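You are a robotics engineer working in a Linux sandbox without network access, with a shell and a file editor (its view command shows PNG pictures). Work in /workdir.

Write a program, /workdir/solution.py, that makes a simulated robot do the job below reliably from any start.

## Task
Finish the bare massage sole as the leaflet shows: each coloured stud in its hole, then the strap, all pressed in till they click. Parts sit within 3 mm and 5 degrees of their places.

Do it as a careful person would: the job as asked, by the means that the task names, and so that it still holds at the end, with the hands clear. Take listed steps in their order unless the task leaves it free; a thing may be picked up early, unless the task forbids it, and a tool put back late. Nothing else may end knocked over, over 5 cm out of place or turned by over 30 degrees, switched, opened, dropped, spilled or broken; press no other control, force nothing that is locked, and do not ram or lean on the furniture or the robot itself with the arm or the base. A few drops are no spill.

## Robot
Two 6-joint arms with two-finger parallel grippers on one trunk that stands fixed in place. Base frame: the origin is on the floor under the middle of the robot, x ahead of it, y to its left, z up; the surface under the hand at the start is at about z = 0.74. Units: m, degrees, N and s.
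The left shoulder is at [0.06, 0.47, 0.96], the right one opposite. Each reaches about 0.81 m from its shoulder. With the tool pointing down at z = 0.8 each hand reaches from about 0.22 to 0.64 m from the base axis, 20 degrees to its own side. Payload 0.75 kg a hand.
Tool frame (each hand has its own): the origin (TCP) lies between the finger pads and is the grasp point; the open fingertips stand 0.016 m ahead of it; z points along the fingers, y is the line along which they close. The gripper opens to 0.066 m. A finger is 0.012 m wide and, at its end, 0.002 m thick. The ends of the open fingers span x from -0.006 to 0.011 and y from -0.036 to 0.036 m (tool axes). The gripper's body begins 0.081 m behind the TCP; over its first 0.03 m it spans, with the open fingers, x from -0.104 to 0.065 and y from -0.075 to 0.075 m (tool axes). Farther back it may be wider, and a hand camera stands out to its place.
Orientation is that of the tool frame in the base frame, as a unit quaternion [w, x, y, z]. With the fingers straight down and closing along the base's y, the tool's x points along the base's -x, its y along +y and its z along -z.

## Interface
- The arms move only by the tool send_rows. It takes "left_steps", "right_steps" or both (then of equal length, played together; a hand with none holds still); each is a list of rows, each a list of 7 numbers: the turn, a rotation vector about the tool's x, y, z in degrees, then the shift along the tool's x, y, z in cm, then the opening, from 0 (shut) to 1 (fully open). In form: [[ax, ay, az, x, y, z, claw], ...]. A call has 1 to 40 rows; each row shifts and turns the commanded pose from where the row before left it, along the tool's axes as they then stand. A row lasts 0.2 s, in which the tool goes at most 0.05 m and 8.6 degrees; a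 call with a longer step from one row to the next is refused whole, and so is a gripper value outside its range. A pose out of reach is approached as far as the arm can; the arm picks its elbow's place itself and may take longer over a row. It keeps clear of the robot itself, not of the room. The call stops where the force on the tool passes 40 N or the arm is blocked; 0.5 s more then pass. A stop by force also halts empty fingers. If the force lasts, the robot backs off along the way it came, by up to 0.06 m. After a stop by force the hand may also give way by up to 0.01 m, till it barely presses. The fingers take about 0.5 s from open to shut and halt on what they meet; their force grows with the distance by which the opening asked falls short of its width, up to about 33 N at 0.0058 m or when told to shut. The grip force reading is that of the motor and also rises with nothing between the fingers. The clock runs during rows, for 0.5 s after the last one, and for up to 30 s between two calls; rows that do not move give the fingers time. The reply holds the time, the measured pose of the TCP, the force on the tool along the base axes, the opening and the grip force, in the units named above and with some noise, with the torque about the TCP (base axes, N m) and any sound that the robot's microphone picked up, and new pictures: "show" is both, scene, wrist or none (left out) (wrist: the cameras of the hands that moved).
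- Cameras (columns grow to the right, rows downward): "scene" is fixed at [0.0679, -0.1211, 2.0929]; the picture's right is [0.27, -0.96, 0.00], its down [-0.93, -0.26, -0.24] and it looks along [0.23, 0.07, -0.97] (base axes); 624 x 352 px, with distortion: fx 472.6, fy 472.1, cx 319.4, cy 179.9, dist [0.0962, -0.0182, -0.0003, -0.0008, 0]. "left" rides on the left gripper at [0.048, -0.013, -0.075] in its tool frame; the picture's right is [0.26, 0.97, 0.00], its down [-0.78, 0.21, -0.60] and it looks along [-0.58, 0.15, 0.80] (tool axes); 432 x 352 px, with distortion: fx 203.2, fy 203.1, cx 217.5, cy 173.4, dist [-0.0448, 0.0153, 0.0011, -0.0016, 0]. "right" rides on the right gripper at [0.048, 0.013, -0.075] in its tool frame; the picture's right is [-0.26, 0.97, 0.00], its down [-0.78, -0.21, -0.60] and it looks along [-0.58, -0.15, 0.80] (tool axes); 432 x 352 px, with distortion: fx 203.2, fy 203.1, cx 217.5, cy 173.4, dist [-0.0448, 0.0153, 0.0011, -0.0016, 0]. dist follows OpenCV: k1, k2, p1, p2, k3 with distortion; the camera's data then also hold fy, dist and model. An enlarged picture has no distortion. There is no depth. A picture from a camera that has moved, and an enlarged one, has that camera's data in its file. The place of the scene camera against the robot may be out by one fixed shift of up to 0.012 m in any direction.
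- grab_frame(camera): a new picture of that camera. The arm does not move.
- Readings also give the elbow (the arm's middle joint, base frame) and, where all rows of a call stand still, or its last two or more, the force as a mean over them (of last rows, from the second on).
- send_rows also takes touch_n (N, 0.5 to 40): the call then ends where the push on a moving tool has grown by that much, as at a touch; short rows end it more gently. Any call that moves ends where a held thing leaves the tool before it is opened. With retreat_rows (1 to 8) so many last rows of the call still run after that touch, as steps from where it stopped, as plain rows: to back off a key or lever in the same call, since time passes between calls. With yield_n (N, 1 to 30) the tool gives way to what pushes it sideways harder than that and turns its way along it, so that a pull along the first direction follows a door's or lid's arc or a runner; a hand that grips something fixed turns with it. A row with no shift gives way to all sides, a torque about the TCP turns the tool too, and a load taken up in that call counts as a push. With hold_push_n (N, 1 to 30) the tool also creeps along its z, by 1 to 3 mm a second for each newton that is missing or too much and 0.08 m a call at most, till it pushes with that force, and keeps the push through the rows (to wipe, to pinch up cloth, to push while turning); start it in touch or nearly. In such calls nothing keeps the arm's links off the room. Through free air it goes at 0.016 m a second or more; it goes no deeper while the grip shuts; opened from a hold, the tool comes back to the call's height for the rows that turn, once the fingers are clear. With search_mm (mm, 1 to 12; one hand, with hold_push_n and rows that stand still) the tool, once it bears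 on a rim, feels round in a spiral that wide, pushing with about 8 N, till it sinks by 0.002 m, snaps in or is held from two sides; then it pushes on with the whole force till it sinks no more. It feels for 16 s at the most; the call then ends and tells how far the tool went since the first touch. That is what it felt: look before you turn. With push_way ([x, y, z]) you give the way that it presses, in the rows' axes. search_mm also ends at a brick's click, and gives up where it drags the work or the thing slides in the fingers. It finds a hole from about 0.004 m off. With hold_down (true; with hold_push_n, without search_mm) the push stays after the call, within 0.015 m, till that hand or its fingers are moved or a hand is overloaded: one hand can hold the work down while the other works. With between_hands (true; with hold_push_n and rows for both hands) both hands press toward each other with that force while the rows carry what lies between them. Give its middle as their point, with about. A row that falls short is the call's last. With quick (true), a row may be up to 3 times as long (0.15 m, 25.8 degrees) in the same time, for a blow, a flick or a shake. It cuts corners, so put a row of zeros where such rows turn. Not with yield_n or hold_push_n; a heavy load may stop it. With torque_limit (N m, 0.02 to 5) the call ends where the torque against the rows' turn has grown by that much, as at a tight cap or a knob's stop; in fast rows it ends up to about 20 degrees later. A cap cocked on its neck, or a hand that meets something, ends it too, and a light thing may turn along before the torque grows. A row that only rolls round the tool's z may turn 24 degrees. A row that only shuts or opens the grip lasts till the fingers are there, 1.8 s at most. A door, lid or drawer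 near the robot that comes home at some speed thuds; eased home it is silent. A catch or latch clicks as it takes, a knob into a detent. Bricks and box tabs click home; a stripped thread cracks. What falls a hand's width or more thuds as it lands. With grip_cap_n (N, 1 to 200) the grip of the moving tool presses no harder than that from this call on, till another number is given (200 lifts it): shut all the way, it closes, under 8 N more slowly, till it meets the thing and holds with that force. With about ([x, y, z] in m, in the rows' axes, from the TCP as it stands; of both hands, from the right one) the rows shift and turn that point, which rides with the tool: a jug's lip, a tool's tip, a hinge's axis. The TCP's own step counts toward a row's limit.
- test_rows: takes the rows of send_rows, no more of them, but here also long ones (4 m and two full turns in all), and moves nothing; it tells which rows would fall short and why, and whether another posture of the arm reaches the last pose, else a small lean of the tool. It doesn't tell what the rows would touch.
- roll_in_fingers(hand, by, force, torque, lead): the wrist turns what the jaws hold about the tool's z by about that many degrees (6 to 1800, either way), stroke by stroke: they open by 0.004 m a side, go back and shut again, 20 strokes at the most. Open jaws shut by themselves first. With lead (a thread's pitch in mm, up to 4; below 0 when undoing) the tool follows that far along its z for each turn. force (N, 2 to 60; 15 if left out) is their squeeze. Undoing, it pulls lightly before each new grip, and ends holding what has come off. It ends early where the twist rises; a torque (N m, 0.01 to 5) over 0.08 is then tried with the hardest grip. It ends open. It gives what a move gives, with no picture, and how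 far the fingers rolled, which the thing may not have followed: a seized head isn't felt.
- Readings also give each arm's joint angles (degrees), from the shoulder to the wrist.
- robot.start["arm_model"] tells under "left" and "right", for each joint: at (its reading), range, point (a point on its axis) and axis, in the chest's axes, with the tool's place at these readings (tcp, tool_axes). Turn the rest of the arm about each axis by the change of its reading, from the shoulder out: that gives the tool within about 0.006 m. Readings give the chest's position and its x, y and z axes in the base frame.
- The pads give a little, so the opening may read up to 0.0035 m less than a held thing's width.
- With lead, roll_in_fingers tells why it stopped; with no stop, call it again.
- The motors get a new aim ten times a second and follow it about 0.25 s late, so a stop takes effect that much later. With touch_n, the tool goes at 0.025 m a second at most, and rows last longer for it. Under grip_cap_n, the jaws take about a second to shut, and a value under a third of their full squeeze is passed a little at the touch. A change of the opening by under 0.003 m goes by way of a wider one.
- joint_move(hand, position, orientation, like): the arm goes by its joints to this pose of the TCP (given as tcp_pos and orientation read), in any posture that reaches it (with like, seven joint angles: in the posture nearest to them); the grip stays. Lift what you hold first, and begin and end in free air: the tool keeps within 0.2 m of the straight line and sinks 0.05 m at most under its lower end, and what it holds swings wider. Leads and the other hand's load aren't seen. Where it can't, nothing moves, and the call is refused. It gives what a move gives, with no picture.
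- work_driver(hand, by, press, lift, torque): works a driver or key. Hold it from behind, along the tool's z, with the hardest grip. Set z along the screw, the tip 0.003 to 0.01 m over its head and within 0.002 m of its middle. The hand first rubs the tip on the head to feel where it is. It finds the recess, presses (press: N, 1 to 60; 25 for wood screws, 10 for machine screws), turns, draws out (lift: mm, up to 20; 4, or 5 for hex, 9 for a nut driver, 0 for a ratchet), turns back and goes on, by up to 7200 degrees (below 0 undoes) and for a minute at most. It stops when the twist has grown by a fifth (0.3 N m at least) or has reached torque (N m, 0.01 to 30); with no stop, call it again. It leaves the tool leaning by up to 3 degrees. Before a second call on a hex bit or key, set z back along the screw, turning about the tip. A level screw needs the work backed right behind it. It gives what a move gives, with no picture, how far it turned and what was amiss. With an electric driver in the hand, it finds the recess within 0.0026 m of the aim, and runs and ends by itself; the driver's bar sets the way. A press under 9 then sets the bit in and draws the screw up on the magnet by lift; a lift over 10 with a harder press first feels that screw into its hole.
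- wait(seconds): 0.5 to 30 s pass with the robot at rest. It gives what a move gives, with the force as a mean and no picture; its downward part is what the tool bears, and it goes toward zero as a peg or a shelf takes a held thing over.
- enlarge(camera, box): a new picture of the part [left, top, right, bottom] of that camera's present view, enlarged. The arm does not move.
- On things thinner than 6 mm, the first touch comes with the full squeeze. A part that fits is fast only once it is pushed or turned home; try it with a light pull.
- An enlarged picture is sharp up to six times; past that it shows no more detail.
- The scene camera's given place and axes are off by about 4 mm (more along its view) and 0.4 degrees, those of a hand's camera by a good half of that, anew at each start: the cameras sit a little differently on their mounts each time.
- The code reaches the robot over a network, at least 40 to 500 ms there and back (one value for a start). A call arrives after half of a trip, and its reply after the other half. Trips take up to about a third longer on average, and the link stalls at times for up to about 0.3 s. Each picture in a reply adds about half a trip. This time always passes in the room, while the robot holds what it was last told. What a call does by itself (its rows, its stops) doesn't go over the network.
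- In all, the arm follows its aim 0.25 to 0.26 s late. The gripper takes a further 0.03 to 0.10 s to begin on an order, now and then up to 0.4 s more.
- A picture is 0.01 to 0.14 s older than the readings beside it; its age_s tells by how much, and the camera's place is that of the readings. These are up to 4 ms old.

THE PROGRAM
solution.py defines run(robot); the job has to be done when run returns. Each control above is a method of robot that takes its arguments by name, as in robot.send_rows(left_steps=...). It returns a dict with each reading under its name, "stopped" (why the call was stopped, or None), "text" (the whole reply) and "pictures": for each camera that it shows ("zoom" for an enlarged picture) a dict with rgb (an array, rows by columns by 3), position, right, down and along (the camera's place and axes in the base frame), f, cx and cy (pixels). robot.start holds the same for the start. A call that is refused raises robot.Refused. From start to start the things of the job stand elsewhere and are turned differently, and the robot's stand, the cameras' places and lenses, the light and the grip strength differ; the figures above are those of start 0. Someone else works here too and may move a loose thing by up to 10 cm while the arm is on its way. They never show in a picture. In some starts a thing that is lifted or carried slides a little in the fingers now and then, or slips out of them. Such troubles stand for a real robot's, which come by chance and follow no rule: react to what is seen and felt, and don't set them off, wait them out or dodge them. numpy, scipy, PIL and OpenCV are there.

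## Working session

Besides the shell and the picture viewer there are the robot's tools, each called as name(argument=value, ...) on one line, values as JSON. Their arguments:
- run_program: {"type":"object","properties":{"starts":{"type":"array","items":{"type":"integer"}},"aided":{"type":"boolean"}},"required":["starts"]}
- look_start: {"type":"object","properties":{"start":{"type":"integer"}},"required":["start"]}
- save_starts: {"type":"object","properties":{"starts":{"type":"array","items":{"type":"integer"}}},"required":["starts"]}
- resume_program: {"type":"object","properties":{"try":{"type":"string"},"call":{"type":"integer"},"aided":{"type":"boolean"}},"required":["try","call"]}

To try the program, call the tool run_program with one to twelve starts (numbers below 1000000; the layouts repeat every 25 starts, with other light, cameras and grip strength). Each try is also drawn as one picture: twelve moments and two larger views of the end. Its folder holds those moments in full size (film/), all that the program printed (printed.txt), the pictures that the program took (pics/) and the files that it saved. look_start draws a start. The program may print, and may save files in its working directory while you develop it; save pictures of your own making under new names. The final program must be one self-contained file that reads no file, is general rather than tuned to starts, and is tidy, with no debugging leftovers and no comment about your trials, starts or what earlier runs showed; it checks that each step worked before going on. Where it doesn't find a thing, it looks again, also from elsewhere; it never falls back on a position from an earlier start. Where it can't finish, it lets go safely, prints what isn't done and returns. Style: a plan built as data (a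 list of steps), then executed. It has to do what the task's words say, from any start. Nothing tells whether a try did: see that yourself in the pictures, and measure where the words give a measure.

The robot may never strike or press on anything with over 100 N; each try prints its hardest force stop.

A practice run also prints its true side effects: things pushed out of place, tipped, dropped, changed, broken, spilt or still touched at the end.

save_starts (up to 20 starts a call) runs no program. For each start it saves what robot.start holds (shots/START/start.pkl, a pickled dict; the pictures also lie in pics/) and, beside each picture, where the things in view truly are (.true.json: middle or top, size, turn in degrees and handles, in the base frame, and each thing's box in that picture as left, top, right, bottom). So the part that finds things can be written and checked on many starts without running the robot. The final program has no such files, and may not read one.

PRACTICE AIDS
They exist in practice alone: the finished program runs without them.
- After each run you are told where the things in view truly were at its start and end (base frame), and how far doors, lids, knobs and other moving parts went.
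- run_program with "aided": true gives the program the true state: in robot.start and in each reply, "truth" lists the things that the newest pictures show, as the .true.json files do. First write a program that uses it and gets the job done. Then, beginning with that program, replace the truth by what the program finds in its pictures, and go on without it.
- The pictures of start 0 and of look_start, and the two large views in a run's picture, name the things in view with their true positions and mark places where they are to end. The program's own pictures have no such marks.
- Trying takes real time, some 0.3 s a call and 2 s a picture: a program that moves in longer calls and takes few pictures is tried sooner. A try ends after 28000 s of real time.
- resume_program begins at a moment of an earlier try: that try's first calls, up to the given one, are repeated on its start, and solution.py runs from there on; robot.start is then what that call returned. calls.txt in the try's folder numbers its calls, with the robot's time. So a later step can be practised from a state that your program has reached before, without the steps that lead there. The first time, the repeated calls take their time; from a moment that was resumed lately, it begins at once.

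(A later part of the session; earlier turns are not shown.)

```bash
cd /workdir && cat src/p6_bench.py src/p7_plan.py
```

```text
# ---------------------------------------------------------------- the bench

STAND_FRONT, STAND_TOP = 0.18, 0.835  # the plate that the robot stands on


def draw(heights, parts):
    for part in parts:
        hull = cv2.convexHull(np.int32(np.column_stack(cells(part)[::-1])))
        x, y, w, h = cv2.boundingRect(hull)
        patch = cv2.fillConvexPoly(np.zeros((h, w), np.float32), hull - np.int32([x, y]), float(part[:, 2].max()))
        heights[y:y + h, x:x + w] = np.maximum(heights[y:y + h, x:x + w], patch)


class Relief:
    """The height of whatever stands on each cell of the table."""

    def __init__(self, heights):
        self.heights = heights  #D
        self.grown = {gap: cv2.dilate(heights, disc(2 * gap + 1)) for gap in (0, 1, 3, 6, 12)}

    def hides(self, points, eye, beside=0):
        path = points + np.multiply.outer(np.geomspace(2, 120, 32) * MM, unit(eye - points))
        return (self.grown[beside][cells(path)] > path[..., 2] + MM).any(0)

    def crowding(self, positions, axes, opening):
        """A cost for each pose of the hand that grows as it comes near to things."""
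        cost = np.zeros(len(positions))
        fingers = np.vstack(finger_shapes(opening))
        for skin, tiers in ((fingers, ((0, -3, 15), (1, -1, 8), (3, -1, 2), (6, -1, 0.5))),
                            (HAND_SKIN, ((1, 0, 30), (3, 3, 6), (6, 6, 1.5), (12, 10, 0.5)))):
            points = positions[:, None] + skin @ axes.transpose(0, 2, 1)
            index = cells(points)
            for beside, above, price in tiers:
                touching = (self.grown[beside][index] + above * MM > points[..., 2]).sum(1)
                cost += price * np.where(touching > 0, 1 + np.sqrt(touching) / 4, 0)
        return cost

    def under(self, thing):
        return self.grown[6][cells(np.vstack(thing.parts()))].max()

    def headroom(self, positions, axes, skin, floor=TABLE):
        points = positions[:, None] + skin @ axes.transpose(0, 2, 1)
        return (points[..., 2] - np.maximum(self.grown[12][cells(points)], floor)).min(1)


class Bench:
    """What is known of the table: sole, rack, loose and fitted parts, and things to keep clear of."""

    def __init__(self):
        self.sole = Plate(SOLE_HOLES, SOLE_OUTLINE, TABLE + 24 * MM)
        self.rack = Plate(RACK_HOLES, RACK_OUTLINE, TABLE + 14 * MM)
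        self.loose, self.fitted = [], []
        self.clutter = np.full(MAP_SHAPE, TABLE, np.float32)
        self.foreign = np.zeros(MAP_SHAPE, bool)
        self.tabletop = np.zeros(MAP_SHAPE, bool)

    def seat(self, step):
        """The part of a step as it sits when pressed home."""
        kind, place = step
        rise = -STRAP_PEG if kind == "strap" else HEAD_FOOT
        return Thing(kind, self.sole.points(np.array(place) * MM) + rise * UP, about(2, self.sole.place[2]))

    def note(self, step, fitted):
        self.fitted = [other for other in self.fitted if other != step] + [step] * fitted
        self.sole.marks[norm(SOLE_HOLES - np.array(step[1]) * MM) < MM] = step[0] if fitted else "hole"

    def relief(self, without=()):
        heights = self.clutter.copy()
        draw(heights, [plate.body() for plate in (self.sole, self.rack) if plate.place is not None])
        for thing in self.loose + [self.seat(step) for step in self.fitted]:
            if thing not in without:
                draw(heights, thing.parts())
        heights[:1 + round((STAND_FRONT - MAP_CORNER[0]) / MM) + 6] = STAND_TOP + 0.015
        return Relief(heights)

    def hindrance(self, thing):
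        """A cost for leaving a part near the other loose ones, or where they may have to be gripped anew."""
        busy = [other.middle() for other in self.loose] + [self.rack.points(LYING_SPOTS).mean(0)] * bool(self.loose)
        return sum(20 * max(1 - norm((point - thing.middle())[:2]) / (thing.radius() + 0.07), 0) ** 2 for point in busy)

    def learn_table_colour(self, views):
        grid = np.moveaxis(np.mgrid[-135:136:5, -115:116:5], 0, -1)
        points = at_height(self.rack.points(grid[(abs(grid) > (108, 85)).any(2)] * MM), TABLE)
        colours = []
        for view in views:
            pixels = view.project(points)
            free = (view.margin(pixels) > 0) & (sample(view.silhouette(view.fingers), pixels[None])[0] == 0)
            colours.append(sample(view.rgb, pixels[None])[0][free])
        colours = np.vstack(colours)
        colours = colours[colours.min(1) > 0.72 * colours.max(1)]
        views[0].camera.table_colour = np.median(colours[colours.sum(1) > np.quantile(colours.sum(1), 0.25)], 0)

    def map_clutter(self, top):
        """Find the finished slipper, the leaflet and whatever else has nothing to do with the job."""
        def on_map(mask, height):
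            return sample(np.uint8(mask), top.project(map_points(TABLE + height))) > 0

        def raise_to(mask, height):
            self.clutter = np.maximum(self.clutter, np.float32(TABLE + mask * height))

        colours = top.colours
        self.clutter = np.full(MAP_SHAPE, TABLE, np.float32)
        plates = morph(top.silhouette([self.sole.body(), self.rack.body()]), cv2.MORPH_DILATE, 7)
        self.tabletop = hull_mask(np.vstack(patches(morph(on_map(colours["table"], 0), cv2.MORPH_OPEN, 9), 1500)))

        white = patches(morph(morph(colours["bright"], cv2.MORPH_OPEN, 5), cv2.MORPH_CLOSE, 3), 1200)
        paper = [pixels for pixels in white if top.on_level(pixels, TABLE)[:, 0].min() > self.rack.place[0] + 0.15]
        for pixels in white:
            if np.median((top.rgb[pixels[:, 1], pixels[:, 0]] / top.camera.table_colour).max(1)) > BRIGHTEST_GLARE:
                raise_to(on_map(hull_mask(pixels), 0.012), 0.016)
        leaflet = ~on_map(top.covered, 0) & (map_points(TABLE)[..., 0] > self.rack.place[0] + 0.2)
        if paper:
            leaflet |= np.maximum.accumulate(on_map(hull_mask(np.vstack(paper)), 0), 0)
        raise_to(leaflet, 0.03 + 2.5 * MM * np.cumsum(leaflet, 0))

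        self.foreign = leaflet
        for pixels in patches(morph(colours["teal"], cv2.MORPH_CLOSE, 5), 600):
            self.foreign = self.foreign | hull_mask(pixels)
            board = morph(hull_mask(pixels), cv2.MORPH_DILATE, 7)
            board = on_map(board, 0.025) & on_map(board, 0.07)
            raise_to(board, 0.076)
            raise_to(morph(board, cv2.MORPH_DILATE, 21), 0.022)

        warm = (colours["wood"] | colours["strap"]) & ~plates & ~leaflet
        for pixels in patches(morph(morph(warm, cv2.MORPH_CLOSE, 3), cv2.MORPH_OPEN, 7), 800):
            area = hull_mask(pixels)
            wood = np.argwhere(morph(area & colours["wood"] & ~plates, cv2.MORPH_OPEN, 7))[:, ::-1]
            if len(wood) < 8000:
                raise_to(on_map(morph(area & colours["wood"], cv2.MORPH_OPEN, 7), 0.012), 0.014)
                continue
            slab = on_map(hull_mask(wood), 0.024)
            raise_to(slab, 0.025)
            raise_to(morph(slab, cv2.MORPH_ERODE, 25), 0.04)
            self.foreign = self.foreign | slab
            room = np.vstack([map_points(TABLE + height)[slab] for height in (0, 0.085)])
            for band in patches(morph(top.silhouette([room]) & colours["strap"], cv2.MORPH_OPEN, 7), 2000)[:1]:
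                parts = guess_strap(top, band, self.sole.top - STRAP_PEG)[1].parts()
                draw(self.clutter, parts)
                self.foreign = self.foreign | morph(top.silhouette(parts), cv2.MORPH_DILATE, 5)

    def floor_under(self, top, pixel, height):
        """The level on which a thing stands whose middle, that high above its foot, shows at this pixel."""
        for plate in (self.sole, self.rack):
            if plate.depth_inside(top.on_level(pixel, plate.top + height)) > 6 * MM:
                return plate.top
        return TABLE

    def spot_strap(self, top, ignored):
        """The loose strap in an overhead view; it is taken to stand upright unless its silhouette says otherwise."""
        mask = morph(top.colours["strap"] & self.tabletop & ~self.foreign & ~ignored, cv2.MORPH_OPEN, 3)
        guesses = [guess_strap(top, pixels, self.floor_under(top, pixels.mean(0), 0.04))
                   for pixels in patches(morph(mask, cv2.MORPH_CLOSE, 9), 350)]
        log('    straps', [(len(p), round(o, 2), *(s.position / MM).round().tolist()) for p, (o, s) in zip(patches(morph(mask, cv2.MORPH_CLOSE, 9), 350), guesses)])  #D
        upright = [strap for overlap, strap in guesses if overlap > 0.85]
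        return upright or sum((search_strap([top], strap.middle(), self.relief())[:1] for _, strap in guesses[:2]), [])

    def spot_parts(self, top):
        """The loose parts in an overhead view; studs are taken to stand upright."""
        def stud_at(colour, pixels):
            floor = self.floor_under(top, pixels.mean(0), 0.0)
            return Thing(colour, top.on_level(pixels.mean(0), max(floor + 8 * MM, TABLE + PEG_TIP)))

        fitted = top.silhouette([part for step in self.fitted for part in self.seat(step).parts()])
        found = self.spot_strap(top, morph(fitted, cv2.MORPH_ERODE, 7))
        for colour in STUDS:
            for pixels in colour_patches(top, colour, morph(fitted, cv2.MORPH_DILATE, 7)):
                single = max(top.silhouette(stud_at(colour, pixels).parts()).sum(), 1)
                along = pixels @ np.linalg.eigh(np.cov(pixels.T))[1][:, 1]
                shares = np.array_split(pixels[np.argsort(along)], int(np.clip(len(pixels) / single + 0.5, 1, 3)))
                found += [stud_at(colour, share) for share in shares]
        return [thing for thing in found if self.tabletop[cells(thing.middle())]
                and not self.foreign[cells(thing.middle())] and self.clutter[cells(thing.middle())] < TABLE + 0.05]


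# ---------------------------------------------------------------- choosing grips and routes

FINGERTIP = np.array([3.1, 0, 15.7]) * MM  # the middle of the fingers' ends
TIP_HALF_WIDTH = 5.3 * MM
REGRIP_COST, HOPELESS = 5.0, 90.0


class Grips:
    """Ways to hold a part: the hand's pose in the part's frame, the width held, and how ill it suits pushing."""

    def __init__(self, entries):
        self.positions, self.axes, self.widths, self.pushing = map(np.array, zip(*entries))


def stud_grips(kind):
    for lean in np.arange(-180, 180, 5) * DEG:
        axes = attitude(0.0, lean)
        if abs(lean) < 57 * DEG:
            # The fingers' ends stay above the head's underside, so that the stud can be pushed home.
            aside = 1.8 * MM * np.clip(lean / (30 * DEG), -1, 1)
            depth = HEAD_FOOT - 1.8 * MM - (TIP_HALF_WIDTH - abs(aside)) * abs(np.sin(lean))
            position = -depth * UP - axes @ (FINGERTIP + (aside, 0, 0))
        else:
            position = -axes @ (FINGERTIP - 4.5 * MM * UP)
        yield position, axes, 2 * head_radius(kind), ((lean / DEG - 20) / 25) ** 2 + (lean / DEG / 33) ** 6
    for bank in (-np.pi / 2, np.pi / 2):
        # From end to end, for a stud that lies too close beside something.
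        axes = attitude(0.0, 0.0, bank)
        yield (HEAD_TOP - PEG_TIP) / 2 * UP - axes @ (FINGERTIP - 5.5 * MM * UP), axes, HEAD_TOP + PEG_TIP, 40.0


def strap_grips():
    for angle, lean in itertools.product(np.arange(30, 151, 20) * DEG, np.arange(-60, 61, 7.5) * DEG):
        axes = attitude(np.pi / 2, lean)
        yield (arch(angle) - axes @ (FINGERTIP - 9 * MM * UP), axes, STRAP_WIDTH,
               20 * abs(np.cos(angle)) + (lean / DEG / 25) ** 4)
    angles, dips = np.array([16, 27, 40, 65, 90]) * DEG, np.array([-45, -20, 0, 20, 34, 41, 48]) * DEG
    for angle, dip, way, side in itertools.product(angles, dips, (-1, 1), (-1, 1)):
        # One finger inside and one outside the band, coming in over its edge.
        down = unit(arch(angle - DEG) - arch(angle + DEG))
        along, closing = np.sin(dip) * down + (way * np.cos(dip), 0, 0), side * np.cross(down, (1, 0, 0))
        axes = np.column_stack([np.cross(closing, along), closing, along])
        tip = arch(angle) + 5.5 * MM * np.tan(dip) * down - (way * (STRAP_WIDTH / 2 - 11 * MM), 0, 0)
        yield tip - axes @ FINGERTIP, axes, PINCH_WIDTH, 40.0


@functools.cache
def grips_for(kind):
    return Grips(strap_grips() if kind == "strap" else stud_grips(kind))


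def fingertip_presses():
    """Poses in which the lowest part of the shut fingers' ends bears on a point."""
    for lean in np.arange(-20, 46, 5) * DEG:
        axes, aside = attitude(0.0, lean), (TIP_HALF_WIDTH - MM) * np.clip(lean / (15 * DEG), -1, 1)
        yield -axes @ (FINGERTIP + (aside, 0, 0)), axes, 0.0, (lean / DEG / 20) ** 2


def opening_for(width):
    return width + (18 if width < 0.01 else 9 if width < 0.03 else 14) * MM


def way_in(axes, width):
    """The side from which the fingers come to a grip: from above, but along themselves to pinch the band."""
    return -axes[:, 2] if width == PINCH_WIDTH else UP


class Handling:
    """For a part in one pose: the best pose of the hand for each arm and grip, and what it costs."""

    def __init__(self, thing, grips, arms, relief):
        count = 2 if thing.kind == "strap" else 36
        frames = thing.axes @ about(2, np.arange(count) * 2 * np.pi / count)
        axes = frames @ grips.axes[:, None]
        positions = thing.position + np.einsum("sij,gj->gsi", frames, grips.positions)
        costs = np.array([arm.strain(positions, axes) for arm in arms])
        costs += np.minimum(grips.pushing, 1)[:, None] / 2 + 6 * axes[..., 2, 1] ** 2
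        costs += np.where(axes[..., 2, 2] < -0.45, 0, np.inf)
        for width in np.unique(grips.widths):
            chosen = np.isfinite(costs).any(0) & (grips.widths == width)[:, None]
            costs[:, chosen] += relief.crowding(positions[chosen], axes[chosen], opening_for(width))
        best = np.arange(len(positions)), costs.argmin(2)
        self.costs, self.positions, self.axes = costs.min(2), positions[best], axes[best]


def stopovers(kind, rack, relief):
    """Poses on the free parts of the rack in which a part can be left to be gripped anew."""
    def stands_firm(strap):
        pegs = strap.position + at_height(STRAP_PEGS, 0) @ strap.axes.T
        return min(*cKDTree(rack.holes()).query(pegs)[0], *map(rack.depth_inside, pegs)) > 9 * MM

    if kind == "strap":
        things = [resting(kind, point, 0.0, yaw) for yaw in np.arange(0, 180, 15) * DEG
                  for point in rack.points(np.array(list(itertools.product((-35, 0, 35, 50), (-12, 12)))) * MM)]
        things = list(filter(stands_firm, things))
        things += [resting(kind, rack.points(np.zeros(2)), np.pi / 2, yaw) for yaw in np.arange(0, 360, 20) * DEG]
    else:
        things = [Thing(kind, hole + HEAD_FOOT * UP) for hole in rack.holes()]
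        poses = [(180, 0), *itertools.product((47, 90) if kind == "white" else (90,), range(0, 360, 30))]
        things += [resting(kind, point, tilt * DEG, yaw * DEG) for tilt, yaw in poses
                   for point in rack.points(LYING_SPOTS)]
    return [thing for thing in things if relief.under(thing) < rack.top + MM]


class Route:
    """The cheapest way to bring a part to its seat, by way of the rack if one grip will not do."""

    def __init__(self, thing, seat, arms, bench, ignored=None):
        self.relief, grips = bench.relief(without=[thing, ignored]), grips_for(thing.kind)
        start, end = (Handling(pose, grips, arms, self.relief) for pose in (thing, seat))
        end.costs += grips.pushing
        stations = [end]
        if (start.costs + end.costs).min() > start.costs.min() + end.costs.min() + REGRIP_COST - 1:
            stations += [Handling(pose, grips, arms, self.relief)
                         for pose in stopovers(thing.kind, bench.rack, self.relief)
                         if pose.tilt() < 0.1 or thing.tilt() > 0.1]
        costs = np.array([station.costs for station in stations])
        remaining = np.r_[0, np.full(len(stations) - 1, np.inf)]
        for _ in range(4):
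            onward = (costs + remaining[:, None, None]).min(0)
            remaining[1:] = (costs[1:] + onward).min((1, 2), initial=np.inf) + REGRIP_COST
        best = np.unravel_index((start.costs + onward).argmin(), onward.shape)
        self.cost, self.arm, self.width = (start.costs + onward)[best], arms[best[0]], grips.widths[best[1]]
        self.position, self.axes = start.positions[best], start.axes[best]
        station = stations[(costs[:, best[0], best[1]] + remaining).argmin()]
        self.held = thing.seen_from(self.position, self.axes)
        self.goal, self.direct = self.held.carried_by(station.positions[best], station.axes[best]), station is end
```

```bash
cd /workdir && cat src/p2_view.py src/p4_things.py; cat wrap.py
```

```text
# ---------------------------------------------------------------- pictures

# Ranges of hue, saturation and lightness.
COLOURS = {
    "red": ((-25, 11), (0.38, 1), (0.15, 9)),
    "yellow": ((37.5, 62), (0.5, 1), (0.18, 9)),
    "green": ((100, 158), (0.17, 1), (0.15, 9)),
    "white": ((10, 85), (0.055, 0.24), (0.85, 9)),
    "bright": ((-60, 300), (0, 0.22), (1.22, 9)),
    "pale": ((-60, 300), (0, 0.3), (0.4, 9)),
    "strap": ((3, 26), (0.17, 0.68), (0.08, 0.88)),
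    "brown": ((0, 30), (0.12, 0.9), (0, 0.6)),
    "wood": ((22, 40), (0.27, 0.66), (0.75, 9)),
    "teal": ((162, 205), (0.35, 1), (0.15, 9)),
    "table": ((-60, 300), (0, 0.14), (0.72, 1.22)),
}
BRIGHTEST_GLARE = 1.32


class View:
    """An undistorted picture with the corrected pose of the camera that took it."""

    fingers = ()

    def __init__(self, picture, camera):
        self.camera = camera
        self.focal = np.array([picture["f"], picture.get("fy", picture["f"])])
        self.middle = np.array([picture["cx"], picture["cy"]])
        self.rgb = np.asarray(picture["rgb"], np.float32)
        if "dist" in picture:
            matrix = np.vstack([np.column_stack([np.diag(self.focal), self.middle]), UP])
            self.rgb = cv2.undistort(self.rgb, matrix, np.array(picture["dist"], float))
        self.size = np.array(self.rgb.shape[1::-1])
        u, _, v = np.linalg.svd(np.column_stack([picture[k] for k in ("right", "down", "along")]))
        self.told = np.array(picture["position"]), u @ v
        self.update()

    def update(self):
        self.origin, self.axes = self.camera.correct_camera(*self.told)

    def project(self, points):
        local = (points - self.origin) @ self.axes
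        return local[..., :2] / np.maximum(local[..., 2:], MM) * self.focal + self.middle

    def rays(self, pixels):
        return at_height((pixels - self.middle) / self.focal, 1.0) @ self.axes.T

    def on_level(self, pixels, z):
        rays = self.rays(pixels)
        return self.origin + rays * (z - self.origin[2]) / np.minimum(rays[..., 2:], -1e-3)

    def margin(self, pixels):
        return np.minimum(pixels, self.size - 1 - pixels).min(-1)

    def scale(self, point):
        """Pixels to a millimetre at that point."""
        return self.focal[0] * MM / max((point - self.origin) @ self.axes[:, 2], 0.02)

    def silhouette(self, parts):
        mask = np.zeros(self.size[::-1], np.uint8)
        for part in parts:
            cv2.fillConvexPoly(mask, cv2.convexHull(np.int32(np.round(self.project(part)))), 1)
        return mask

    def colours(self):
        """Where each colour shows, judged against the grey of the table."""
        balanced = cv2.GaussianBlur(self.rgb, (0, 0), 1.0) / np.float32(self.camera.table_colour)
        hue, strength, light = cv2.split(cv2.cvtColor(balanced, cv2.COLOR_RGB2HSV))
        hue = (hue + 60) % 360 - 60
        return {name: (hue >= h0) & (hue <= h1) & (strength >= s0) & (strength <= s1) & (light > l0) & (light < l1)
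                for name, ((h0, h1), (s0, s1), (l0, l1)) in COLOURS.items()}


def sample(image, pixels):
    return cv2.remap(image, np.float32(pixels), None, cv2.INTER_LINEAR, borderMode=cv2.BORDER_REPLICATE)


# The part of the table that is mapped, in cells of 1 mm: rows along x, columns along y.
MAP_CORNER, MAP_SHAPE = np.array([0.18, -0.52]), (640, 960)


def map_points(z, step=1):
    return at_height(np.moveaxis(np.indices(MAP_SHAPE)[:, ::step, ::step], 0, -1) * MM + MAP_CORNER, z)


def cells(points):
    index = np.clip(np.round((points[..., :2] - MAP_CORNER) / MM).astype(int), 0, np.array(MAP_SHAPE) - 1)
    return index[..., 0], index[..., 1]


def disc(diameter):
    return cv2.getStructuringElement(cv2.MORPH_ELLIPSE, (int(diameter) | 1,) * 2)


def morph(mask, operation, diameter):
    return cv2.morphologyEx(np.uint8(mask), operation, disc(diameter)) > 0


def patches(mask, least_area):
    """The connected patches of a mask as arrays of pixels, largest first."""
    labels, _ = ndimage.label(mask)
    found = [np.argwhere(labels[box] == number)[:, ::-1] + (box[1].start, box[0].start)
             for number, box in enumerate(ndimage.find_objects(labels), 1)]
    return sorted((pixels for pixels in found if len(pixels) >= least_area), key=len, reverse=True)


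def colour_patches(top, colour, ignored=False):
    """The patches of a colour in an overhead view that are no smaller than a stud and no longer than three."""
    radius = head_radius(colour) / MM
    mask = ndimage.binary_fill_holes(morph(top.colours[colour], cv2.MORPH_CLOSE, 3)) > ignored
    return [pixels for pixels in patches(morph(mask, cv2.MORPH_OPEN, 7), 0.8 * radius ** 2)
            if max(cv2.minAreaRect(np.float32(pixels))[1]) < 7 * radius]


def hull_mask(pixels):
    return cv2.fillConvexPoly(np.zeros(MAP_SHAPE, np.uint8), cv2.convexHull(np.int32(pixels)), 1) > 0


class Overhead(View):
    """Pictures from one standpoint redrawn as seen straight down, a pixel to each map cell at height z."""

    def __init__(self, views, z):
        points, total, weight = map_points(z), 0, 0
        for view in views:
            pixels = view.project(points)
            share = np.float32(np.clip(view.margin(pixels), 0, 10))[..., None]
            total, weight = total + share * sample(view.rgb, pixels), weight + share
        self.rgb, self.covered = total / np.maximum(weight, 1e-3), weight[..., 0] > 0
        self.camera = views[0].camera
        self.origin, self.axes = views[0].origin, np.array([[0, 1, 0], [1, 0, 0], [0, 0, -1.0]])
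        self.focal = np.full(2, (self.origin[2] - z) / MM)
        self.middle = (self.origin[:2] - MAP_CORNER)[::-1] / MM
        self.size = np.array(MAP_SHAPE[::-1])


class SceneCamera:
    def __init__(self, link):
        self.link, self.errors, self.table_colour = link, np.zeros(6), np.full(3, 90.0)
        self.whole = View(link.start["pictures"]["scene"], self)

    def correct_camera(self, position, axes):
        return position + self.errors[:3], turn(self.errors[3:]) @ axes

    def tiles(self):
        """Overlapping enlargements that cover the mapped area."""
        points = map_points(TABLE, 10)[4:-4, 3:-3].reshape(-1, 3)
        pixels = self.whole.project(points)
        pixels = pixels[self.whole.margin(pixels) > 0]
        size = np.round(self.whole.size * min(0.5, MM * self.whole.focal[0] / norm(points.mean(0) - self.whole.origin)))
        low, high = pixels.min(0), pixels.max(0) - size
        counts = np.ceil(np.maximum(high - low, 0) / (size - 12)).astype(int) + 1
        views = []
        for corner in itertools.product(*map(np.linspace, low, high, counts)):
            corner = np.clip(np.round(corner), 0, self.whole.size - size)
            if (abs(pixels - corner - size / 2) < size / 2 - 6).all(1).any():
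                box = [int(v) for v in (*corner, *(corner + size))]
                views.append(View(self.link.call("enlarge", camera="scene", box=box)["pictures"]["zoom"], self))
        return views


# ---------------------------------------------------------------- studs and strap

PEG_TIP, HEAD_FOOT, HEAD_TOP = 14.5 * MM, 4.5 * MM, 9.5 * MM  # from a stud's origin, the middle of its head's side
STRAP_PEG, STRAP_TOP, STRAP_WIDTH = 8 * MM, 64.8 * MM, 43.6 * MM  # its origin lies between its pegs' tips
PINCH_WIDTH = 5 * MM  # of its curved band between the flat pads


def head_radius(kind):
    return (12.45 if kind == "white" else 8.9) * MM


def lathe(profile, count=32):
    angles = np.arange(count) * 2 * np.pi / count
    return np.vstack([at_height(np.column_stack([np.cos(angles), np.sin(angles)]) * r, z) for r, z in profile]) * MM


def arch(angle, out=0.0):
    """A point of the strap's band, or so many mm outside its middle layer."""
    across, up = (np.sign(share) * abs(share) ** 0.8 for share in (np.cos(angle), np.sin(angle)))
    return np.array([0, (42.5 + out) * across, 14 + (49.2 + out) * up]) * MM


@functools.cache
def shape(kind):
    """The convex parts of a stud or of the strap."""
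    if kind != "strap":
        r = head_radius(kind) / MM
        return [lathe([(2.3, -14.5), (3.7, -13), (3.7, -4.5)]),
                lathe([(r - 0.4, -4.5), (r, -4.1), (r, 4.5), (0.866 * r, 7), (0.5 * r, 8.83), (0, 9.5)])]
    angles = np.linspace(0, np.pi, 17)
    band = [np.array([arch(angle, out) + (side * STRAP_WIDTH / 2, 0, 0)
                      for angle in pair for out in (-1.6, 1.6) for side in (-1, 1)])
            for pair in zip(angles, angles[1:])]
    feet = [np.array(list(itertools.product((-21.8, 21.8), (y - 4.5, y + 4.5), (8.2, 14)))) * MM for y in (-42.5, 42.5)]
    return band + feet + [lathe([(1.7, 0), (2.75, 1.3), (2.75, 8.2)], 12) + at_height(peg, 0) for peg in STRAP_PEGS]


class Thing:
    def __init__(self, kind, position, axes=np.eye(3)):
        self.kind, self.position, self.axes = kind, position, axes

    def parts(self):
        return [part @ self.axes.T + self.position for part in shape(self.kind)]

    def middle(self):
        return self.position + self.axes[:, 2] * (STRAP_TOP / 2 if self.kind == "strap" else -2 * MM)

    def radius(self):
        return 0.06 if self.kind == "strap" else 0.015

    def tilt(self):
        return np.arccos(np.clip(self.axes[2, 2], -1, 1))

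    def lowest(self):
        return min(part[:, 2].min() for part in self.parts())

    def changed(self, shift, rotation=(0, 0, 0)):
        return Thing(self.kind, self.position + shift, turn(rotation) @ self.axes)

    def laid_on(self, point):
        """The part lying on a surface, with its middle over that point of it."""
        return self.changed(at_height(point - self.middle(), point[2] - self.lowest()))

    def seen_from(self, position, axes):
        return Thing(self.kind, (self.position - position) @ axes, axes.T @ self.axes)

    def carried_by(self, position, axes):
        return Thing(self.kind, position + axes @ self.position, axes @ self.axes)


def resting(kind, point, tilt, yaw):
    return Thing(kind, point, about(2, yaw) @ about(1, tilt)).laid_on(point)


def guess_strap(top, pixels, floor):
    """The upright strap whose silhouette best covers these pixels of an overhead view, and how well."""
    middle, guesses = pixels.mean(0), []
    for yaw in np.arange(0, 180, 5) * DEG:
        strap = resting("strap", at_height(top.on_level(middle, floor + 0.03), floor), 0.0, yaw)
        moments = cv2.moments(top.silhouette(strap.parts()))
        gap = middle - np.array([moments["m10"], moments["m01"]]) / max(moments["m00"], 1)
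        strap = strap.changed(at_height(gap[::-1] * MM, 0))
        shared = float(top.silhouette(strap.parts())[pixels[:, 1], pixels[:, 0]].sum())
        guesses.append((shared / (moments["m00"] + len(pixels) - shared), strap))
    return max(guesses, key=lambda guess: guess[0])




# ======== dev recorder (not part of the final program)
import pickle as _pk, time as _time, sys as _sys, traceback as _tb
np.set_printoptions(suppress=True,precision=1,linewidth=220)
_LOG=open('log.txt','w')
class _Rec:
    def __init__(s,robot):
        s._r=robot;s.start=robot.start;s.Refused=robot.Refused;s.f=open('rec.pkl','wb');s.n=0;s.last=robot.start;s.truth=robot.start.get('truth');s.t=0;s.put('start',{},robot.start)
    def put(s,name,kw,r):
        r=dict(r);r['pictures']={k:dict(p,rgb=cv2.imencode('.png',np.asarray(p['rgb']))[1]) for k,p in (r.get('pictures') or {}).items()}
        _pk.dump((name,kw,r),s.f);s.f.flush()
    def __getattr__(s,name):
        def call(**kw):
            r=getattr(s._r,name)(**kw);s.n+=1;s.last=r;s.put(name,kw,r);s.t=r.get('time_s',s.t)
            if r.get('pictures'): s.truth=r.get('truth')
            x=[l for l in r['text'].split('\n') if not l.startswith(('left_','right_','chest','time_s','left joints','right joints','stops so')) and 'times; it has' not in l and l]
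            if x and name!='grab_frame': log('      TEXT',' | '.join(x)[:260])
            return r
        return call
_REC=None
_SB=[0]
def log(*a):
    print(f'[{_REC.n if _REC else 0}]',*a,file=_LOG,flush=True)
    if a[0]=='STEP': _SB.append(0)
    _SB[-1]+=a[0]=='SETBACK'
    if a[0]=='SETBACK' and (_SB[-1]>=8 or sum(_SB)>=30): raise RuntimeError('dev cap')
_run=run
def run(robot):
    global _REC
    _REC=_Rec(robot) if type(robot).__name__!='Replay' else robot;t=_time.time()
    try: _run(_REC)
    except Exception as e: log(_tb.format_exc());print("CRASH",repr(e)[:150])
    finally: log('real',round(_time.time()-t),'cpu',round(_time.process_time()))
def dump(tag,thing,evidence,extra=None):
    def ev(e):
        v=e.view;h=e.relief.heights if e.relief else None
        return dict(rgb=cv2.imencode('.png',np.uint8(v.rgb))[1],focal=v.focal,middle=v.middle,origin=v.origin,axes=v.axes,fingers=v.fingers,table=v.camera.table_colour,
                    heights=None if h is None else cv2.imencode('.png',np.uint16((h-TABLE)*1e4+.5))[1])
    th=lambda t:(t.kind,t.position,t.axes)
    if isinstance(extra,list): extra=[th(t) for t in extra]
    with open('fits.pkl','ab') as f: _pk.dump((tag,_REC.n,th(thing),[ev(e) for e in evidence],extra,_REC.truth),f)
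def report(tag,fit,evidence,job):
    s=f'{tag} {fit.kind} {fit.position/MM} tilt {fit.tilt()/DEG:.1f} az {heading(fit.axes[:,0 if fit.kind=="strap" else 2])/DEG:.1f} like {[round(float(likeness(fit,[e])),2) for e in evidence]}'
    c=fit.position+fit.axes[:,2]*(.0325 if fit.kind=='strap' else -.0025)
    T=[t for t in (_REC.truth or []) if fit.kind in t['name']]
    if T:
        t=min(T,key=lambda t:norm(t['centre']-c));s+=f' | true-fit {(t["centre"]-c)/MM} tilt {t["tilt"]} yaw {t["yaw"]}'
    log(s)
```

```bash
cd /workdir && cat src/p3_holes.py src/p5_fit.py
```

```text
# ---------------------------------------------------------------- holes and calibration

def find_holes(views, z):
    """Middles of the small dark round spots on an even ground, taken to lie at height z."""
    top = Overhead(views, z)
    grey = cv2.GaussianBlur(top.rgb.mean(2), (0, 0), 0.7)
    rim = np.uint8(abs(norm(np.moveaxis(np.indices((17, 17)) - 8, 0, -1)) - 7.2) < 0.6)
    core, darkest, lightest = cv2.dilate(grey, disc(3)), cv2.erode(grey, rim), cv2.dilate(grey, rim)
    spots = (core < 0.75 * darkest) & (darkest > 0.62 * lightest)
    offsets = np.moveaxis(np.indices((15, 15)) - 7.0, 0, -1)
    inner, outer = norm(offsets) < 6.5, abs(norm(offsets) - 7.5) < 0.8
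    found = []
    for middle in cv2.connectedComponentsWithStats(np.uint8(spots))[3][1:]:
        for _ in range(2):
            patch = sample(grey, middle + offsets)
            ground = np.median(patch[outer])
            depth = (ground - patch) / max(ground - np.median(patch[norm(offsets) < 2.5]), 1e-3)
            weight = np.clip(depth - 0.25, 1e-6, 0.4) * inner
            middle = middle + np.tensordot(weight, offsets) / weight.sum()
        point = top.on_level(middle, z)
        steep = unit(top.origin - point)[2] > 0.3
        if steep and 16 < weight.sum() / 0.4 < 95 and all(norm(point - other) > 6 * MM for other in found):
            found.append(point)
    return np.array(found).reshape(-1, 3)


def find_marks(views, mark, z):
    """Where holes, or the heads of studs of one colour, show on a surface at height z."""
    if mark == "hole":
        return find_holes(views, z)
    top = Overhead(views, z + 7 * MM)
    return [top.on_level(pixels.mean(0), z + 7 * MM) for pixels in colour_patches(top, mark)]


class Plate:
    """A flat thing that is known by its pattern of holes and of what is fitted in them: the sole or the rack."""

    def __init__(self, pattern, outline, top):
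        self.pattern, self.outline, self.top = pattern, outline, top
        self.place = None
        self.marks = np.full(len(pattern), "hole", object)

    def points(self, local, place=None):
        x, y, yaw = self.place if place is None else place
        return at_height(local, 0.0) @ about(2, yaw).T + (x, y, self.top)

    def frame(self):
        return self.points(np.zeros(2)), about(2, self.place[2])

    def holes(self, place=None):
        return self.points(self.pattern, place)

    def open_holes(self, place=None):
        return self.holes(place)[self.marks == "hole"]

    def body(self):
        rim = self.points(self.outline)
        return np.vstack([rim, at_height(rim, TABLE)])

    def depth_inside(self, point):
        rim = np.float32(self.points(self.outline)[:, :2] / MM)
        return cv2.pointPolygonTest(rim, tuple(point[:2] / MM), True) * MM

    def search(self, views):
        """Set the place at which most of the marks meet those in the views; tells if enough of them do."""
        pairs = [(number, *point[:2]) for mark in set(self.marks) for point in find_marks(views, mark, self.top)
                 for number in np.flatnonzero(self.marks == mark)]
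        if not pairs:
            return False
        numbers, found, best = np.array(pairs)[:, 0].astype(int), np.array(pairs)[:, 1:], (-1, None, None)
        for yaw in sorted(np.arange(-180, 180, 1.5) * DEG, key=abs):
            shifts = found - self.holes((0, 0, yaw))[numbers, :2]
            votes = cKDTree(shifts).query_ball_point(shifts, 3.5 * MM, return_length=True)
            if self.place is not None:
                votes = votes + 0.5 * (norm(shifts - self.place[:2]) < 0.01)
            if votes.max() > best[0]:
                best = votes.max(), np.r_[shifts[votes.argmax()], yaw], norm(shifts - shifts[votes.argmax()]) < 6 * MM
        log('    search', best[0], 'of', len(self.marks))  #D
        if best[0] < 7:
            return False
        noise = np.where(self.marks[numbers] == "hole", 0.5 * MM, 2 * MM)[:, None]
        self.place = least_squares(lambda place: ((self.holes(place)[numbers, :2] - found) / noise)[best[2]].ravel(),
                                   best[1], loss="soft_l1").x
        return True

    def correct(self, view, target, least, doubt):
        """Correct the place by the holes in a view, above all by those near the target, if so many show."""
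        found = find_holes([view], self.top)[:, :2]

        def expected(place):
            return self.open_holes(place)[:, :2]

        doubt = doubt * np.array([1, 1, 0.5 * DEG / MM])
        numbers, matches = pair_up(expected(self.place), slopes(expected, self.place), np.diag(doubt ** 2),
                                   found, 0.7 * MM)
        log('    plate', len(numbers), 'of', len(found), 'least', least)  #D
        if len(numbers) < least:
            return False
        noise = 0.2 * MM + 0.01 * norm(found[matches] - target[:2])[:, None]
        before = self.holes()  #D
        self.place = least_squares(lambda place: np.r_[((expected(place)[numbers] - found[matches]) / noise).ravel(),
                                                       (place - self.place) / doubt], self.place, loss="soft_l1").x
        log('    shifted', (self.holes() - before)[norm(before - target).argmin(), :2] / MM, 'res', norm(expected(self.place)[numbers] - found[matches]) / MM)  #D
        return True


def slopes(function, x, step=1e-5):
    return np.stack([(function(x + d) - function(x - d)) / (2 * step) for d in np.eye(len(x)) * step], -1)


def pair_up(expected, jacobian, covariance, found, noise):
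    """The largest set of (expected, found) pairs that one change of the unknowns explains."""
    def misfits(change, spread):
        gaps = found - (expected + jacobian @ change)[:, None]
        sure = np.linalg.inv(jacobian @ spread @ jacobian.transpose(0, 2, 1) + noise ** 2 * np.eye(2))
        return gaps, sure, np.einsum("nmi,nij,nmj->nm", gaps, sure, gaps)

    best = 0, []
    for i, j in np.argwhere(misfits(np.zeros(len(covariance)), covariance)[2] < 12):
        change, spread, pairs, score = np.zeros(len(covariance)), covariance, [], 0
        gaps, sure, misfit = misfits(change, spread)
        while misfit[i, j] < 12 and not (not pairs and (i, j) in best[1]):
            pairs.append((i, j))
            score += 12 - misfit[i, j]
            gain = spread @ jacobian[i].T @ sure[i]
            change, spread = change + gain @ gaps[i, j], spread - gain @ jacobian[i] @ spread
            gaps, sure, misfit = misfits(change, spread)
            rows, columns = zip(*pairs)
            misfit[rows, :] = misfit[:, columns] = np.inf
            i, j = np.unravel_index(np.argmin(misfit - np.log(np.linalg.det(sure))[:, None] + 99 * (misfit > 12)), misfit.shape)
        if score > best[0]:
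            best = score, pairs
    return np.array(best[1], int).reshape(-1, 2).T


ARM_DOUBT = np.r_[np.array([0.6, 0.8, 0.8, 2.5, 2.5, 2.5]) * DEG, np.array([5, 5, 4, 2, 2, 2]) * MM, [0.3 * DEG] * 4]
SCENE_DOUBT = np.r_[[10 * MM] * 3, [0.5 * DEG] * 3]
PLATE_DOUBT = np.array([20 * MM, 20 * MM, 2 * DEG])


class Calibration:
    """Makes arms and scene camera agree on where the holes of the sole and the rack are."""

    def __init__(self, plates):
        self.plates, self.sightings = plates, []

    def holes(self):
        return np.vstack([plate.holes() for plate in self.plates])

    def adjust(self, unknowns):
        """Fit (owner, attribute, expected value, doubt) entries to all sightings; gives their covariance."""
        prior, doubt = (np.concatenate([u[k] for u in unknowns]) for k in (2, 3))

        def misfit(x):
            for (owner, name, _, size), part in zip(unknowns, np.split(x, np.cumsum([len(u[3]) for u in unknowns]))):
                setattr(owner, name, part)
            holes, parts = self.holes(), [(x - prior) / doubt]
            for view, numbers, pixels in self.sightings:
                view.update()
                gaps = (view.project(holes[numbers]) - pixels).ravel() / 0.5
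                parts.append(gaps / (1 + gaps ** 2 / 4) ** 0.25)
            return np.concatenate(parts)

        fit = least_squares(misfit, np.concatenate([getattr(*u[:2]) for u in unknowns]), x_scale=doubt, max_nfev=8)
        misfit(fit.x)
        return np.linalg.inv(fit.jac.T @ fit.jac)

    def add(self, view, covariance):
        camera, holes, errors = view.camera, self.holes(), view.camera.errors
        found = view.project(find_holes([view], TABLE + 0.02))
        near = np.flatnonzero(view.margin(view.project(holes)) > -30)

        def expected(x):
            camera.errors = x
            view.update()
            return view.project(holes[near])

        if len(found) and len(near):
            jacobian = slopes(expected, errors)
            numbers, matches = pair_up(expected(errors), jacobian, covariance, found, 1.0)
            if len(numbers) >= 5:
                self.sightings.append((view, near[numbers], found[matches]))
                return True
        return False

    def add_arm(self, arm, views):
        covariance, good = np.diag(ARM_DOUBT ** 2), 0
        for view in views:
            if self.add(view, covariance):
                covariance = 2 * self.adjust([(arm, "errors", np.zeros(16), ARM_DOUBT)]) + np.diag(ARM_DOUBT ** 2) / 50
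                good += 1
        return good

    def finish(self, arms, scene, tiles):
        for tile in tiles:
            self.add(tile, np.diag(SCENE_DOUBT ** 2) / 4)
        self.adjust([(arm, "errors", np.zeros(16), ARM_DOUBT) for arm in arms]
                    + [(scene, "errors", np.zeros(6), SCENE_DOUBT)]
                    + [(plate, "place", plate.place, PLATE_DOUBT) for plate in self.plates])
        for tile in tiles:
            tile.update()


# ---------------------------------------------------------------- fitting a part to pictures

DIRECTIONS = 16


class Evidence:
    """How much each spot of a view looks like the part's outline, for each way that the outline may face."""

    def __init__(self, view, thing, relief=None):
        self.view, self.relief, self.scale = view, relief, view.scale(thing.middle())
        self.fingers = morph(view.silhouette(view.fingers), cv2.MORPH_DILATE, 1.6 * self.scale)
        blur = max(1.0, 0.2 * self.scale)
        image = cv2.GaussianBlur(view.rgb / np.float32(view.camera.table_colour), (0, 0), blur)
        gain = np.float32(2 * blur) / (cv2.GaussianBlur(image, (0, 0), 6 * blur) + 0.2)
        down, right = (slope * gain for slope in np.gradient(image, axis=(0, 1)))
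        own, likely = (cv2.GaussianBlur(np.float32(view.colours[name]), (0, 0), 2 * blur)
                       for name in (thing.kind, "pale" if thing.kind == "white" else thing.kind))
        maps = []
        for angle in np.arange(DIRECTIONS) * 2 * np.pi / DIRECTIONS:
            c, s = float(np.cos(angle)), float(np.sin(angle))
            step = np.maximum(norm(right * c + down * s) - 1.3 * norm(down * c - right * s) - 0.01, 0)
            offset = np.int32(np.round(np.array([s, c]) * 4 * blur))
            inside, outside = np.roll(likely, offset, (0, 1)), np.roll(own, -offset, (0, 1))
            maps.append(step / (step + 0.06) * (0.25 + 0.75 * inside) * (1 - 0.6 * outside))
        self.maps = np.array(maps)

    def widened(self):
        return np.array([(cv2.dilate(m, disc(1.2 * self.scale)) + cv2.dilate(m, disc(2.6 * self.scale))) / 2
                         for m in self.maps])

    def read(self, maps, pixels, normals):
        way = np.int32(np.round(heading(normals) * DIRECTIONS / (2 * np.pi))) % DIRECTIONS
        x, y = np.moveaxis(np.clip(np.int32(np.round(pixels)), 0, self.view.size - 1), -1, 0)
        return maps[way, y, x] * (self.view.margin(pixels) > 3)

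    def outline(self, thing):
        """Points of the thing along the unhidden part of its outline, with their pixels and outward normals."""
        parts, points, normals = thing.parts(), [], []
        for part in parts:
            order = cv2.convexHull(np.float32(self.view.project(part)), returnPoints=False)[:, 0]
            corners = part[np.r_[order, order[0]]]
            sides = np.diff(self.view.project(corners), axis=0)
            run = np.r_[0, np.cumsum(norm(sides))]
            stops = np.arange(0.5, min(run[-1] / self.scale, 300)) * self.scale
            points.append(np.column_stack([np.interp(stops, run, values) for values in corners.T]))
            normals.append(unit(sides[np.searchsorted(run, stops) - 1, ::-1] * (1, -1)))
        points, normals = np.vstack(points), np.vstack(normals)
        pixels = self.view.project(points)
        free = np.broadcast_to(~self.fingers & (self.view.silhouette(parts) == 0), self.maps.shape)
        keep = self.read(free, pixels + 2.5 * normals, normals)
        if self.relief:
            keep &= ~self.relief.hides(points, self.view.origin)
        return points[keep], pixels[keep], normals[keep]

    def gaps(self, thing, reach):
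        """For each outline point: the way to the best edge nearby, how the pose changes it, and the edge's weight."""
        points, pixels, normals = self.outline(thing)
        offsets = np.linspace(-1, 1, 31)[:, None]
        profiles = self.read(self.maps, pixels + offsets[..., None] * reach * self.scale * normals, normals)
        profiles = profiles * (1 - 0.35 * offsets ** 2)
        peak = abs(offsets - offsets[profiles.argmax(0), 0]) * reach < 0.4
        shares = np.maximum(profiles - 0.85 * profiles.max(0), 0) * peak + 1e-9
        gaps = (shares * offsets).sum(0) / shares.sum(0) * reach * self.scale
        local = (points - self.view.origin) @ self.view.axes
        outward = np.column_stack([normals, -(normals * local[:, :2]).sum(1) / local[:, 2]]) @ self.view.axes.T
        return (gaps * local[:, 2] / self.view.focal[0],
                np.hstack([outward, np.cross(points - thing.position, outward)]), profiles.max(0))


def refine(thing, evidence, doubt, frame=np.eye(3), reaches=(2, 1.5, 1, 0.7, 0.5)):
    """Move the thing onto the edges in the views; doubt limits its shift and its turn along the frame's axes."""
    basis, change, moved = np.kron(np.eye(2), frame) * doubt, np.zeros(6), thing
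    for reach in reaches:
        gaps, slope, strength = (np.concatenate(x) for x in zip(*(e.gaps(moved, reach) for e in evidence)))
        slope, step = slope @ basis, np.zeros(6)
        for tolerance in np.array([1, 0.5, 0.3]) * reach * MM:
            weighted = slope.T * strength ** 2 / (1 + ((gaps - slope @ step) / tolerance) ** 2) / (0.25 * MM) ** 2
            step = np.linalg.solve(weighted @ slope + np.eye(6), weighted @ gaps - change)
        change = change + step
        moved = thing.changed(*np.split(basis @ change, 2))
    return moved


def support(thing, evidence):
    """The strength of the edge at each point of the thing's outline in the views."""
    return np.concatenate([e.gaps(thing, 0.4)[2] for e in evidence])


def likeness(thing, evidence):
    strengths = support(thing, evidence)
    return strengths.sum() / (len(strengths) + 5)


def best_fit(guesses, shifts, evidence, doubt, frame=np.eye(3)):
    """Try each guess at each shift, refine the best few, and give the one that explains most edges."""
    ranked = []
    for guess in guesses:
        scores = np.zeros(len(shifts))
        for e in evidence:
            points, _, normals = e.outline(guess)
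            stride = 1 + len(points) // 90
            pixels = e.view.project(points[::stride] + shifts[:, None])
            scores += (e.read(e.widened, pixels, normals[::stride]) - 0.3).sum(1) * stride
        ranked.append((scores.max(), guess.changed(shifts[scores.argmax()])))
    ranked.sort(key=lambda entry: -entry[0])
    fits = [refine(guess, evidence, doubt, frame) for _, guess in ranked[:8]]
    return max(fits, key=lambda fit: (support(fit, evidence) - 0.25).sum())


def fit_in_fingers(thing, evidence, pads, tool):
    """The pose of a held thing: much as it was, unless a slide between the pads explains the view far better."""
    kept = refine(thing, evidence, doubt_of((0.4, 0.4, 0.4), (0.7, 1.5, 0.7)), tool)
    rolls = (-6, -3, 0, 3, 6) if thing.kind == "strap" else (0,)
    turns = [(tool[:, 1] * angle + thing.axes[:, 0] * roll) * DEG for angle in range(-40, 41, 5) for roll in rolls]
    guesses = [thing.changed((turn(by) - np.eye(3)) @ (thing.position - pads), by) for by in turns]
    slid = best_fit(guesses, grid(8)[:, [0, 2, 1]] @ tool.T, evidence, doubt_of((1, 0.5, 1), (1, 3, 1)), tool)
    log('    kept/slid', f'{likeness(kept, evidence):.2f} {likeness(slid, evidence):.2f}', (slid.position - thing.position) @ tool / MM, turn_of(slid.axes @ thing.axes.T) @ tool / DEG)  #D
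    return slid if likeness(kept, evidence) < 0.65 * likeness(slid, evidence) else kept


class Blot(View):
    """A coarse view round a point: 1 where the strap's colour shows, -1 where there is surely no strap."""

    def __init__(self, view, point):
        shrink = 0.5 / view.scale(point)
        self.origin, self.axes, self.size = view.origin, view.axes, np.array([130, 130])
        self.focal, self.middle = view.focal * shrink, self.size / 2 + (view.middle - view.project(point)) * shrink
        pixels = (np.moveaxis(np.indices(self.size)[::-1], 0, -1) - self.middle) / shrink + view.middle
        unsure = np.any([view.silhouette(view.fingers), *(view.colours[name] for name in ("brown", *STUDS))], 0)
        scores = np.where(view.colours["strap"], 1.0, unsure - 1.0)
        self.scores = sample(np.float32(scores), pixels) * (view.margin(pixels) > 0)


def search_strap(views, point, relief):
    """Poses in which a strap that lies anyhow near that point fills its colour in the views, best first."""
    blots, random = [Blot(view, point) for view in views], np.random.default_rng(0)
    low, high = cv2.erode(relief.grown[0], disc(9)), relief.grown[3]

    def rated(middle, axes):
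        strap = Thing("strap", middle - axes[:, 2] * STRAP_TOP / 2, axes)
        parts = strap.parts()[:-len(STRAP_PEGS)]
        points = np.vstack(strap.parts())
        sunk, afloat = (low[cells(points)] - points[:, 2]).max(), (points[:, 2] - high[cells(points)]).min()
        filled = np.mean([np.vdot(blot.silhouette(parts), blot.scores) for blot in blots])
        return 8 * max(sunk, afloat, 0) / MM - filled, random.random(), strap

    def improved(entry, steps, spread):
        for shift, rotation in random.normal(0, spread, (steps, 2, 3)):
            entry = min(entry, rated(entry[2].middle() + shift * MM, turn(1.5 * rotation * DEG) @ entry[2].axes))
        return entry

    entries = sorted(rated(point, axes) for axes in Rotation.random(400, random).as_matrix())
    for count, steps, spread in ((150, 12, 7), (50, 30, 4), (16, 60, 2), (6, 100, 0.8)):
        entries = sorted(improved(entry, steps, spread) for entry in entries[:count])
    log('    strap search', [round(e[0]) for e in entries], [round(float(np.maximum(b.scores, 0).sum())) for b in blots])  #D
    return [strap for cost, _, strap in entries if cost < -150]


def grid(reach, step=1.0):
    """Level shifts up to so many mm."""
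    ticks = np.arange(-(reach // step), reach // step + 1) * step
    shifts = np.array(list(itertools.product(ticks, ticks, [0])))
    return shifts[norm(shifts) <= reach] * MM


def doubt_of(shift, rotation):
    return np.r_[np.broadcast_to(shift, 3) * MM, np.broadcast_to(rotation, 3) * DEG]
```

```bash
cd /workdir && ls runs | tail -30; d=$(ls -d runs/*034*324* 2>/dev/null); echo $d; grep -n -i "stop" $d/log.txt | head
```

```text
028_start122
028_start132
028_start142
029_start128
029_start134
029_start136
029_start137
029_start138
029_start146
029_start147
029_start150
030_start301
030_start302
030_start304
030_start306
030_start310
030_start314
030_start315
030_start316
031_start316
032_start316
033_start315
034_start305
034_start307
034_start308
034_start317
034_start318
034_start319
034_start320
034_start324
runs/034_start324
657:[540]       TEXT stopped in row 5 (right hand): the force on the tool passed its limit at 56 N (the readings are from after the stop); the commanded pose is now the measured one
658:[540] SETBACK stopped in row 5 (right hand): the force on the tool passed its limit at 56 N (the readings are from after the stop); the commanded pose is now the measured one
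675:[557]       TEXT stopped in row 4 (right hand): the force on the tool passed its limit at 40 N (the readings are from after the stop); the commanded pose is now the measured one
676:[557] SETBACK stopped in row 4 (right hand): the force on the tool passed its limit at 40 N (the readings are from after the stop); the commanded pose is now the measured one
```

```bash
cd /workdir && cat sumlog.py; df -h /workdir | tail -1; du -sh runs
```

```text
import sys,re
bad='-b' in sys.argv
for d in [a for a in sys.argv[1:] if a[0]!='-']:
    L=open(d+'/log.txt').read().split('\n');o='';low=None;n=0;print('==',d,L[-2])
    for l in L:
        m=re.match(r'\[(\d+)\] +(\S+) ?(.*)',l)
        if not m: continue
        c,k,r=m.groups();v=lambda i=0:re.sub(r'\s+',' ',re.findall(r'\[([^\]]*)\]',r)[i].strip());z=lambda i=0:v(i).split()[-1]
        rd=lambda s:' '.join(str(round(float(x))) for x in s.replace(',','').split())
        if k=='lower': low=v();n+=1
        elif k=='inspect': o+=f"\n{c} {r[:3]} T{float(re.search(r'tilt (\S+)',r)[1]):.0f}"
        elif k=='route': x=r.split();o+=f" {x[1][0]}{x[3]}{'S' if x[5]=='True' else 'r'}{float(x[0]):.0f}"
        elif k=='closed': o+=f" lo{n}({rd(low)})";n=0
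        elif k=='moved':
            if max(abs(float(x)) for x in v().split())>1.8 or abs(float(v(1).split()[1]))>4: o+=f" MV({rd(v())}|{rd(v(1))})"
        elif k=='TEXT':
            if 'snap' in r: o+=' SNAP'
            if 'pop' in r: o+=' POP'
            if 'thud' in r: o+=' THUD'
        elif k=='sunk': o+=f" lo{n}({rd(low)}) s({rd(v())})";n=0
        elif k=='felt': o+=f" FELT({rd(v())})"
        elif k in('pushed','tipped'): o+=f" {k[0]}({rd(v())}|{rd(v(1))})"
        elif k=='risen':
            if abs(float(z()))>9: o+=f" UP({rd(v())})"
        elif k=='blocker': o+=f' BLOCKER {r[:5]}'
        elif k=='DROPPED': o+=f' DROP({rd(v())})'
        elif k=='blocked': o+=f' BLK({rd(v())})'
        elif k=='SETBACK': o+=f' !!{r[:42]}'
    print('\n'.join(l for l in o.split('\n') if not bad or re.search('!!|MV|UP|THUD|POP|BLK|FELT.*FELT| t\\(',l)))
    print('  n: put',len(re.findall(r'[lr]\d+S\d',o)),'felt',o.count('FELT'),'pushed',o.count(' p('),'snap',o.count('SNAP'),'pop',o.count('POP'))
/dev/vda        252G  7.1G   75G   9% /
5.2G	runs
```

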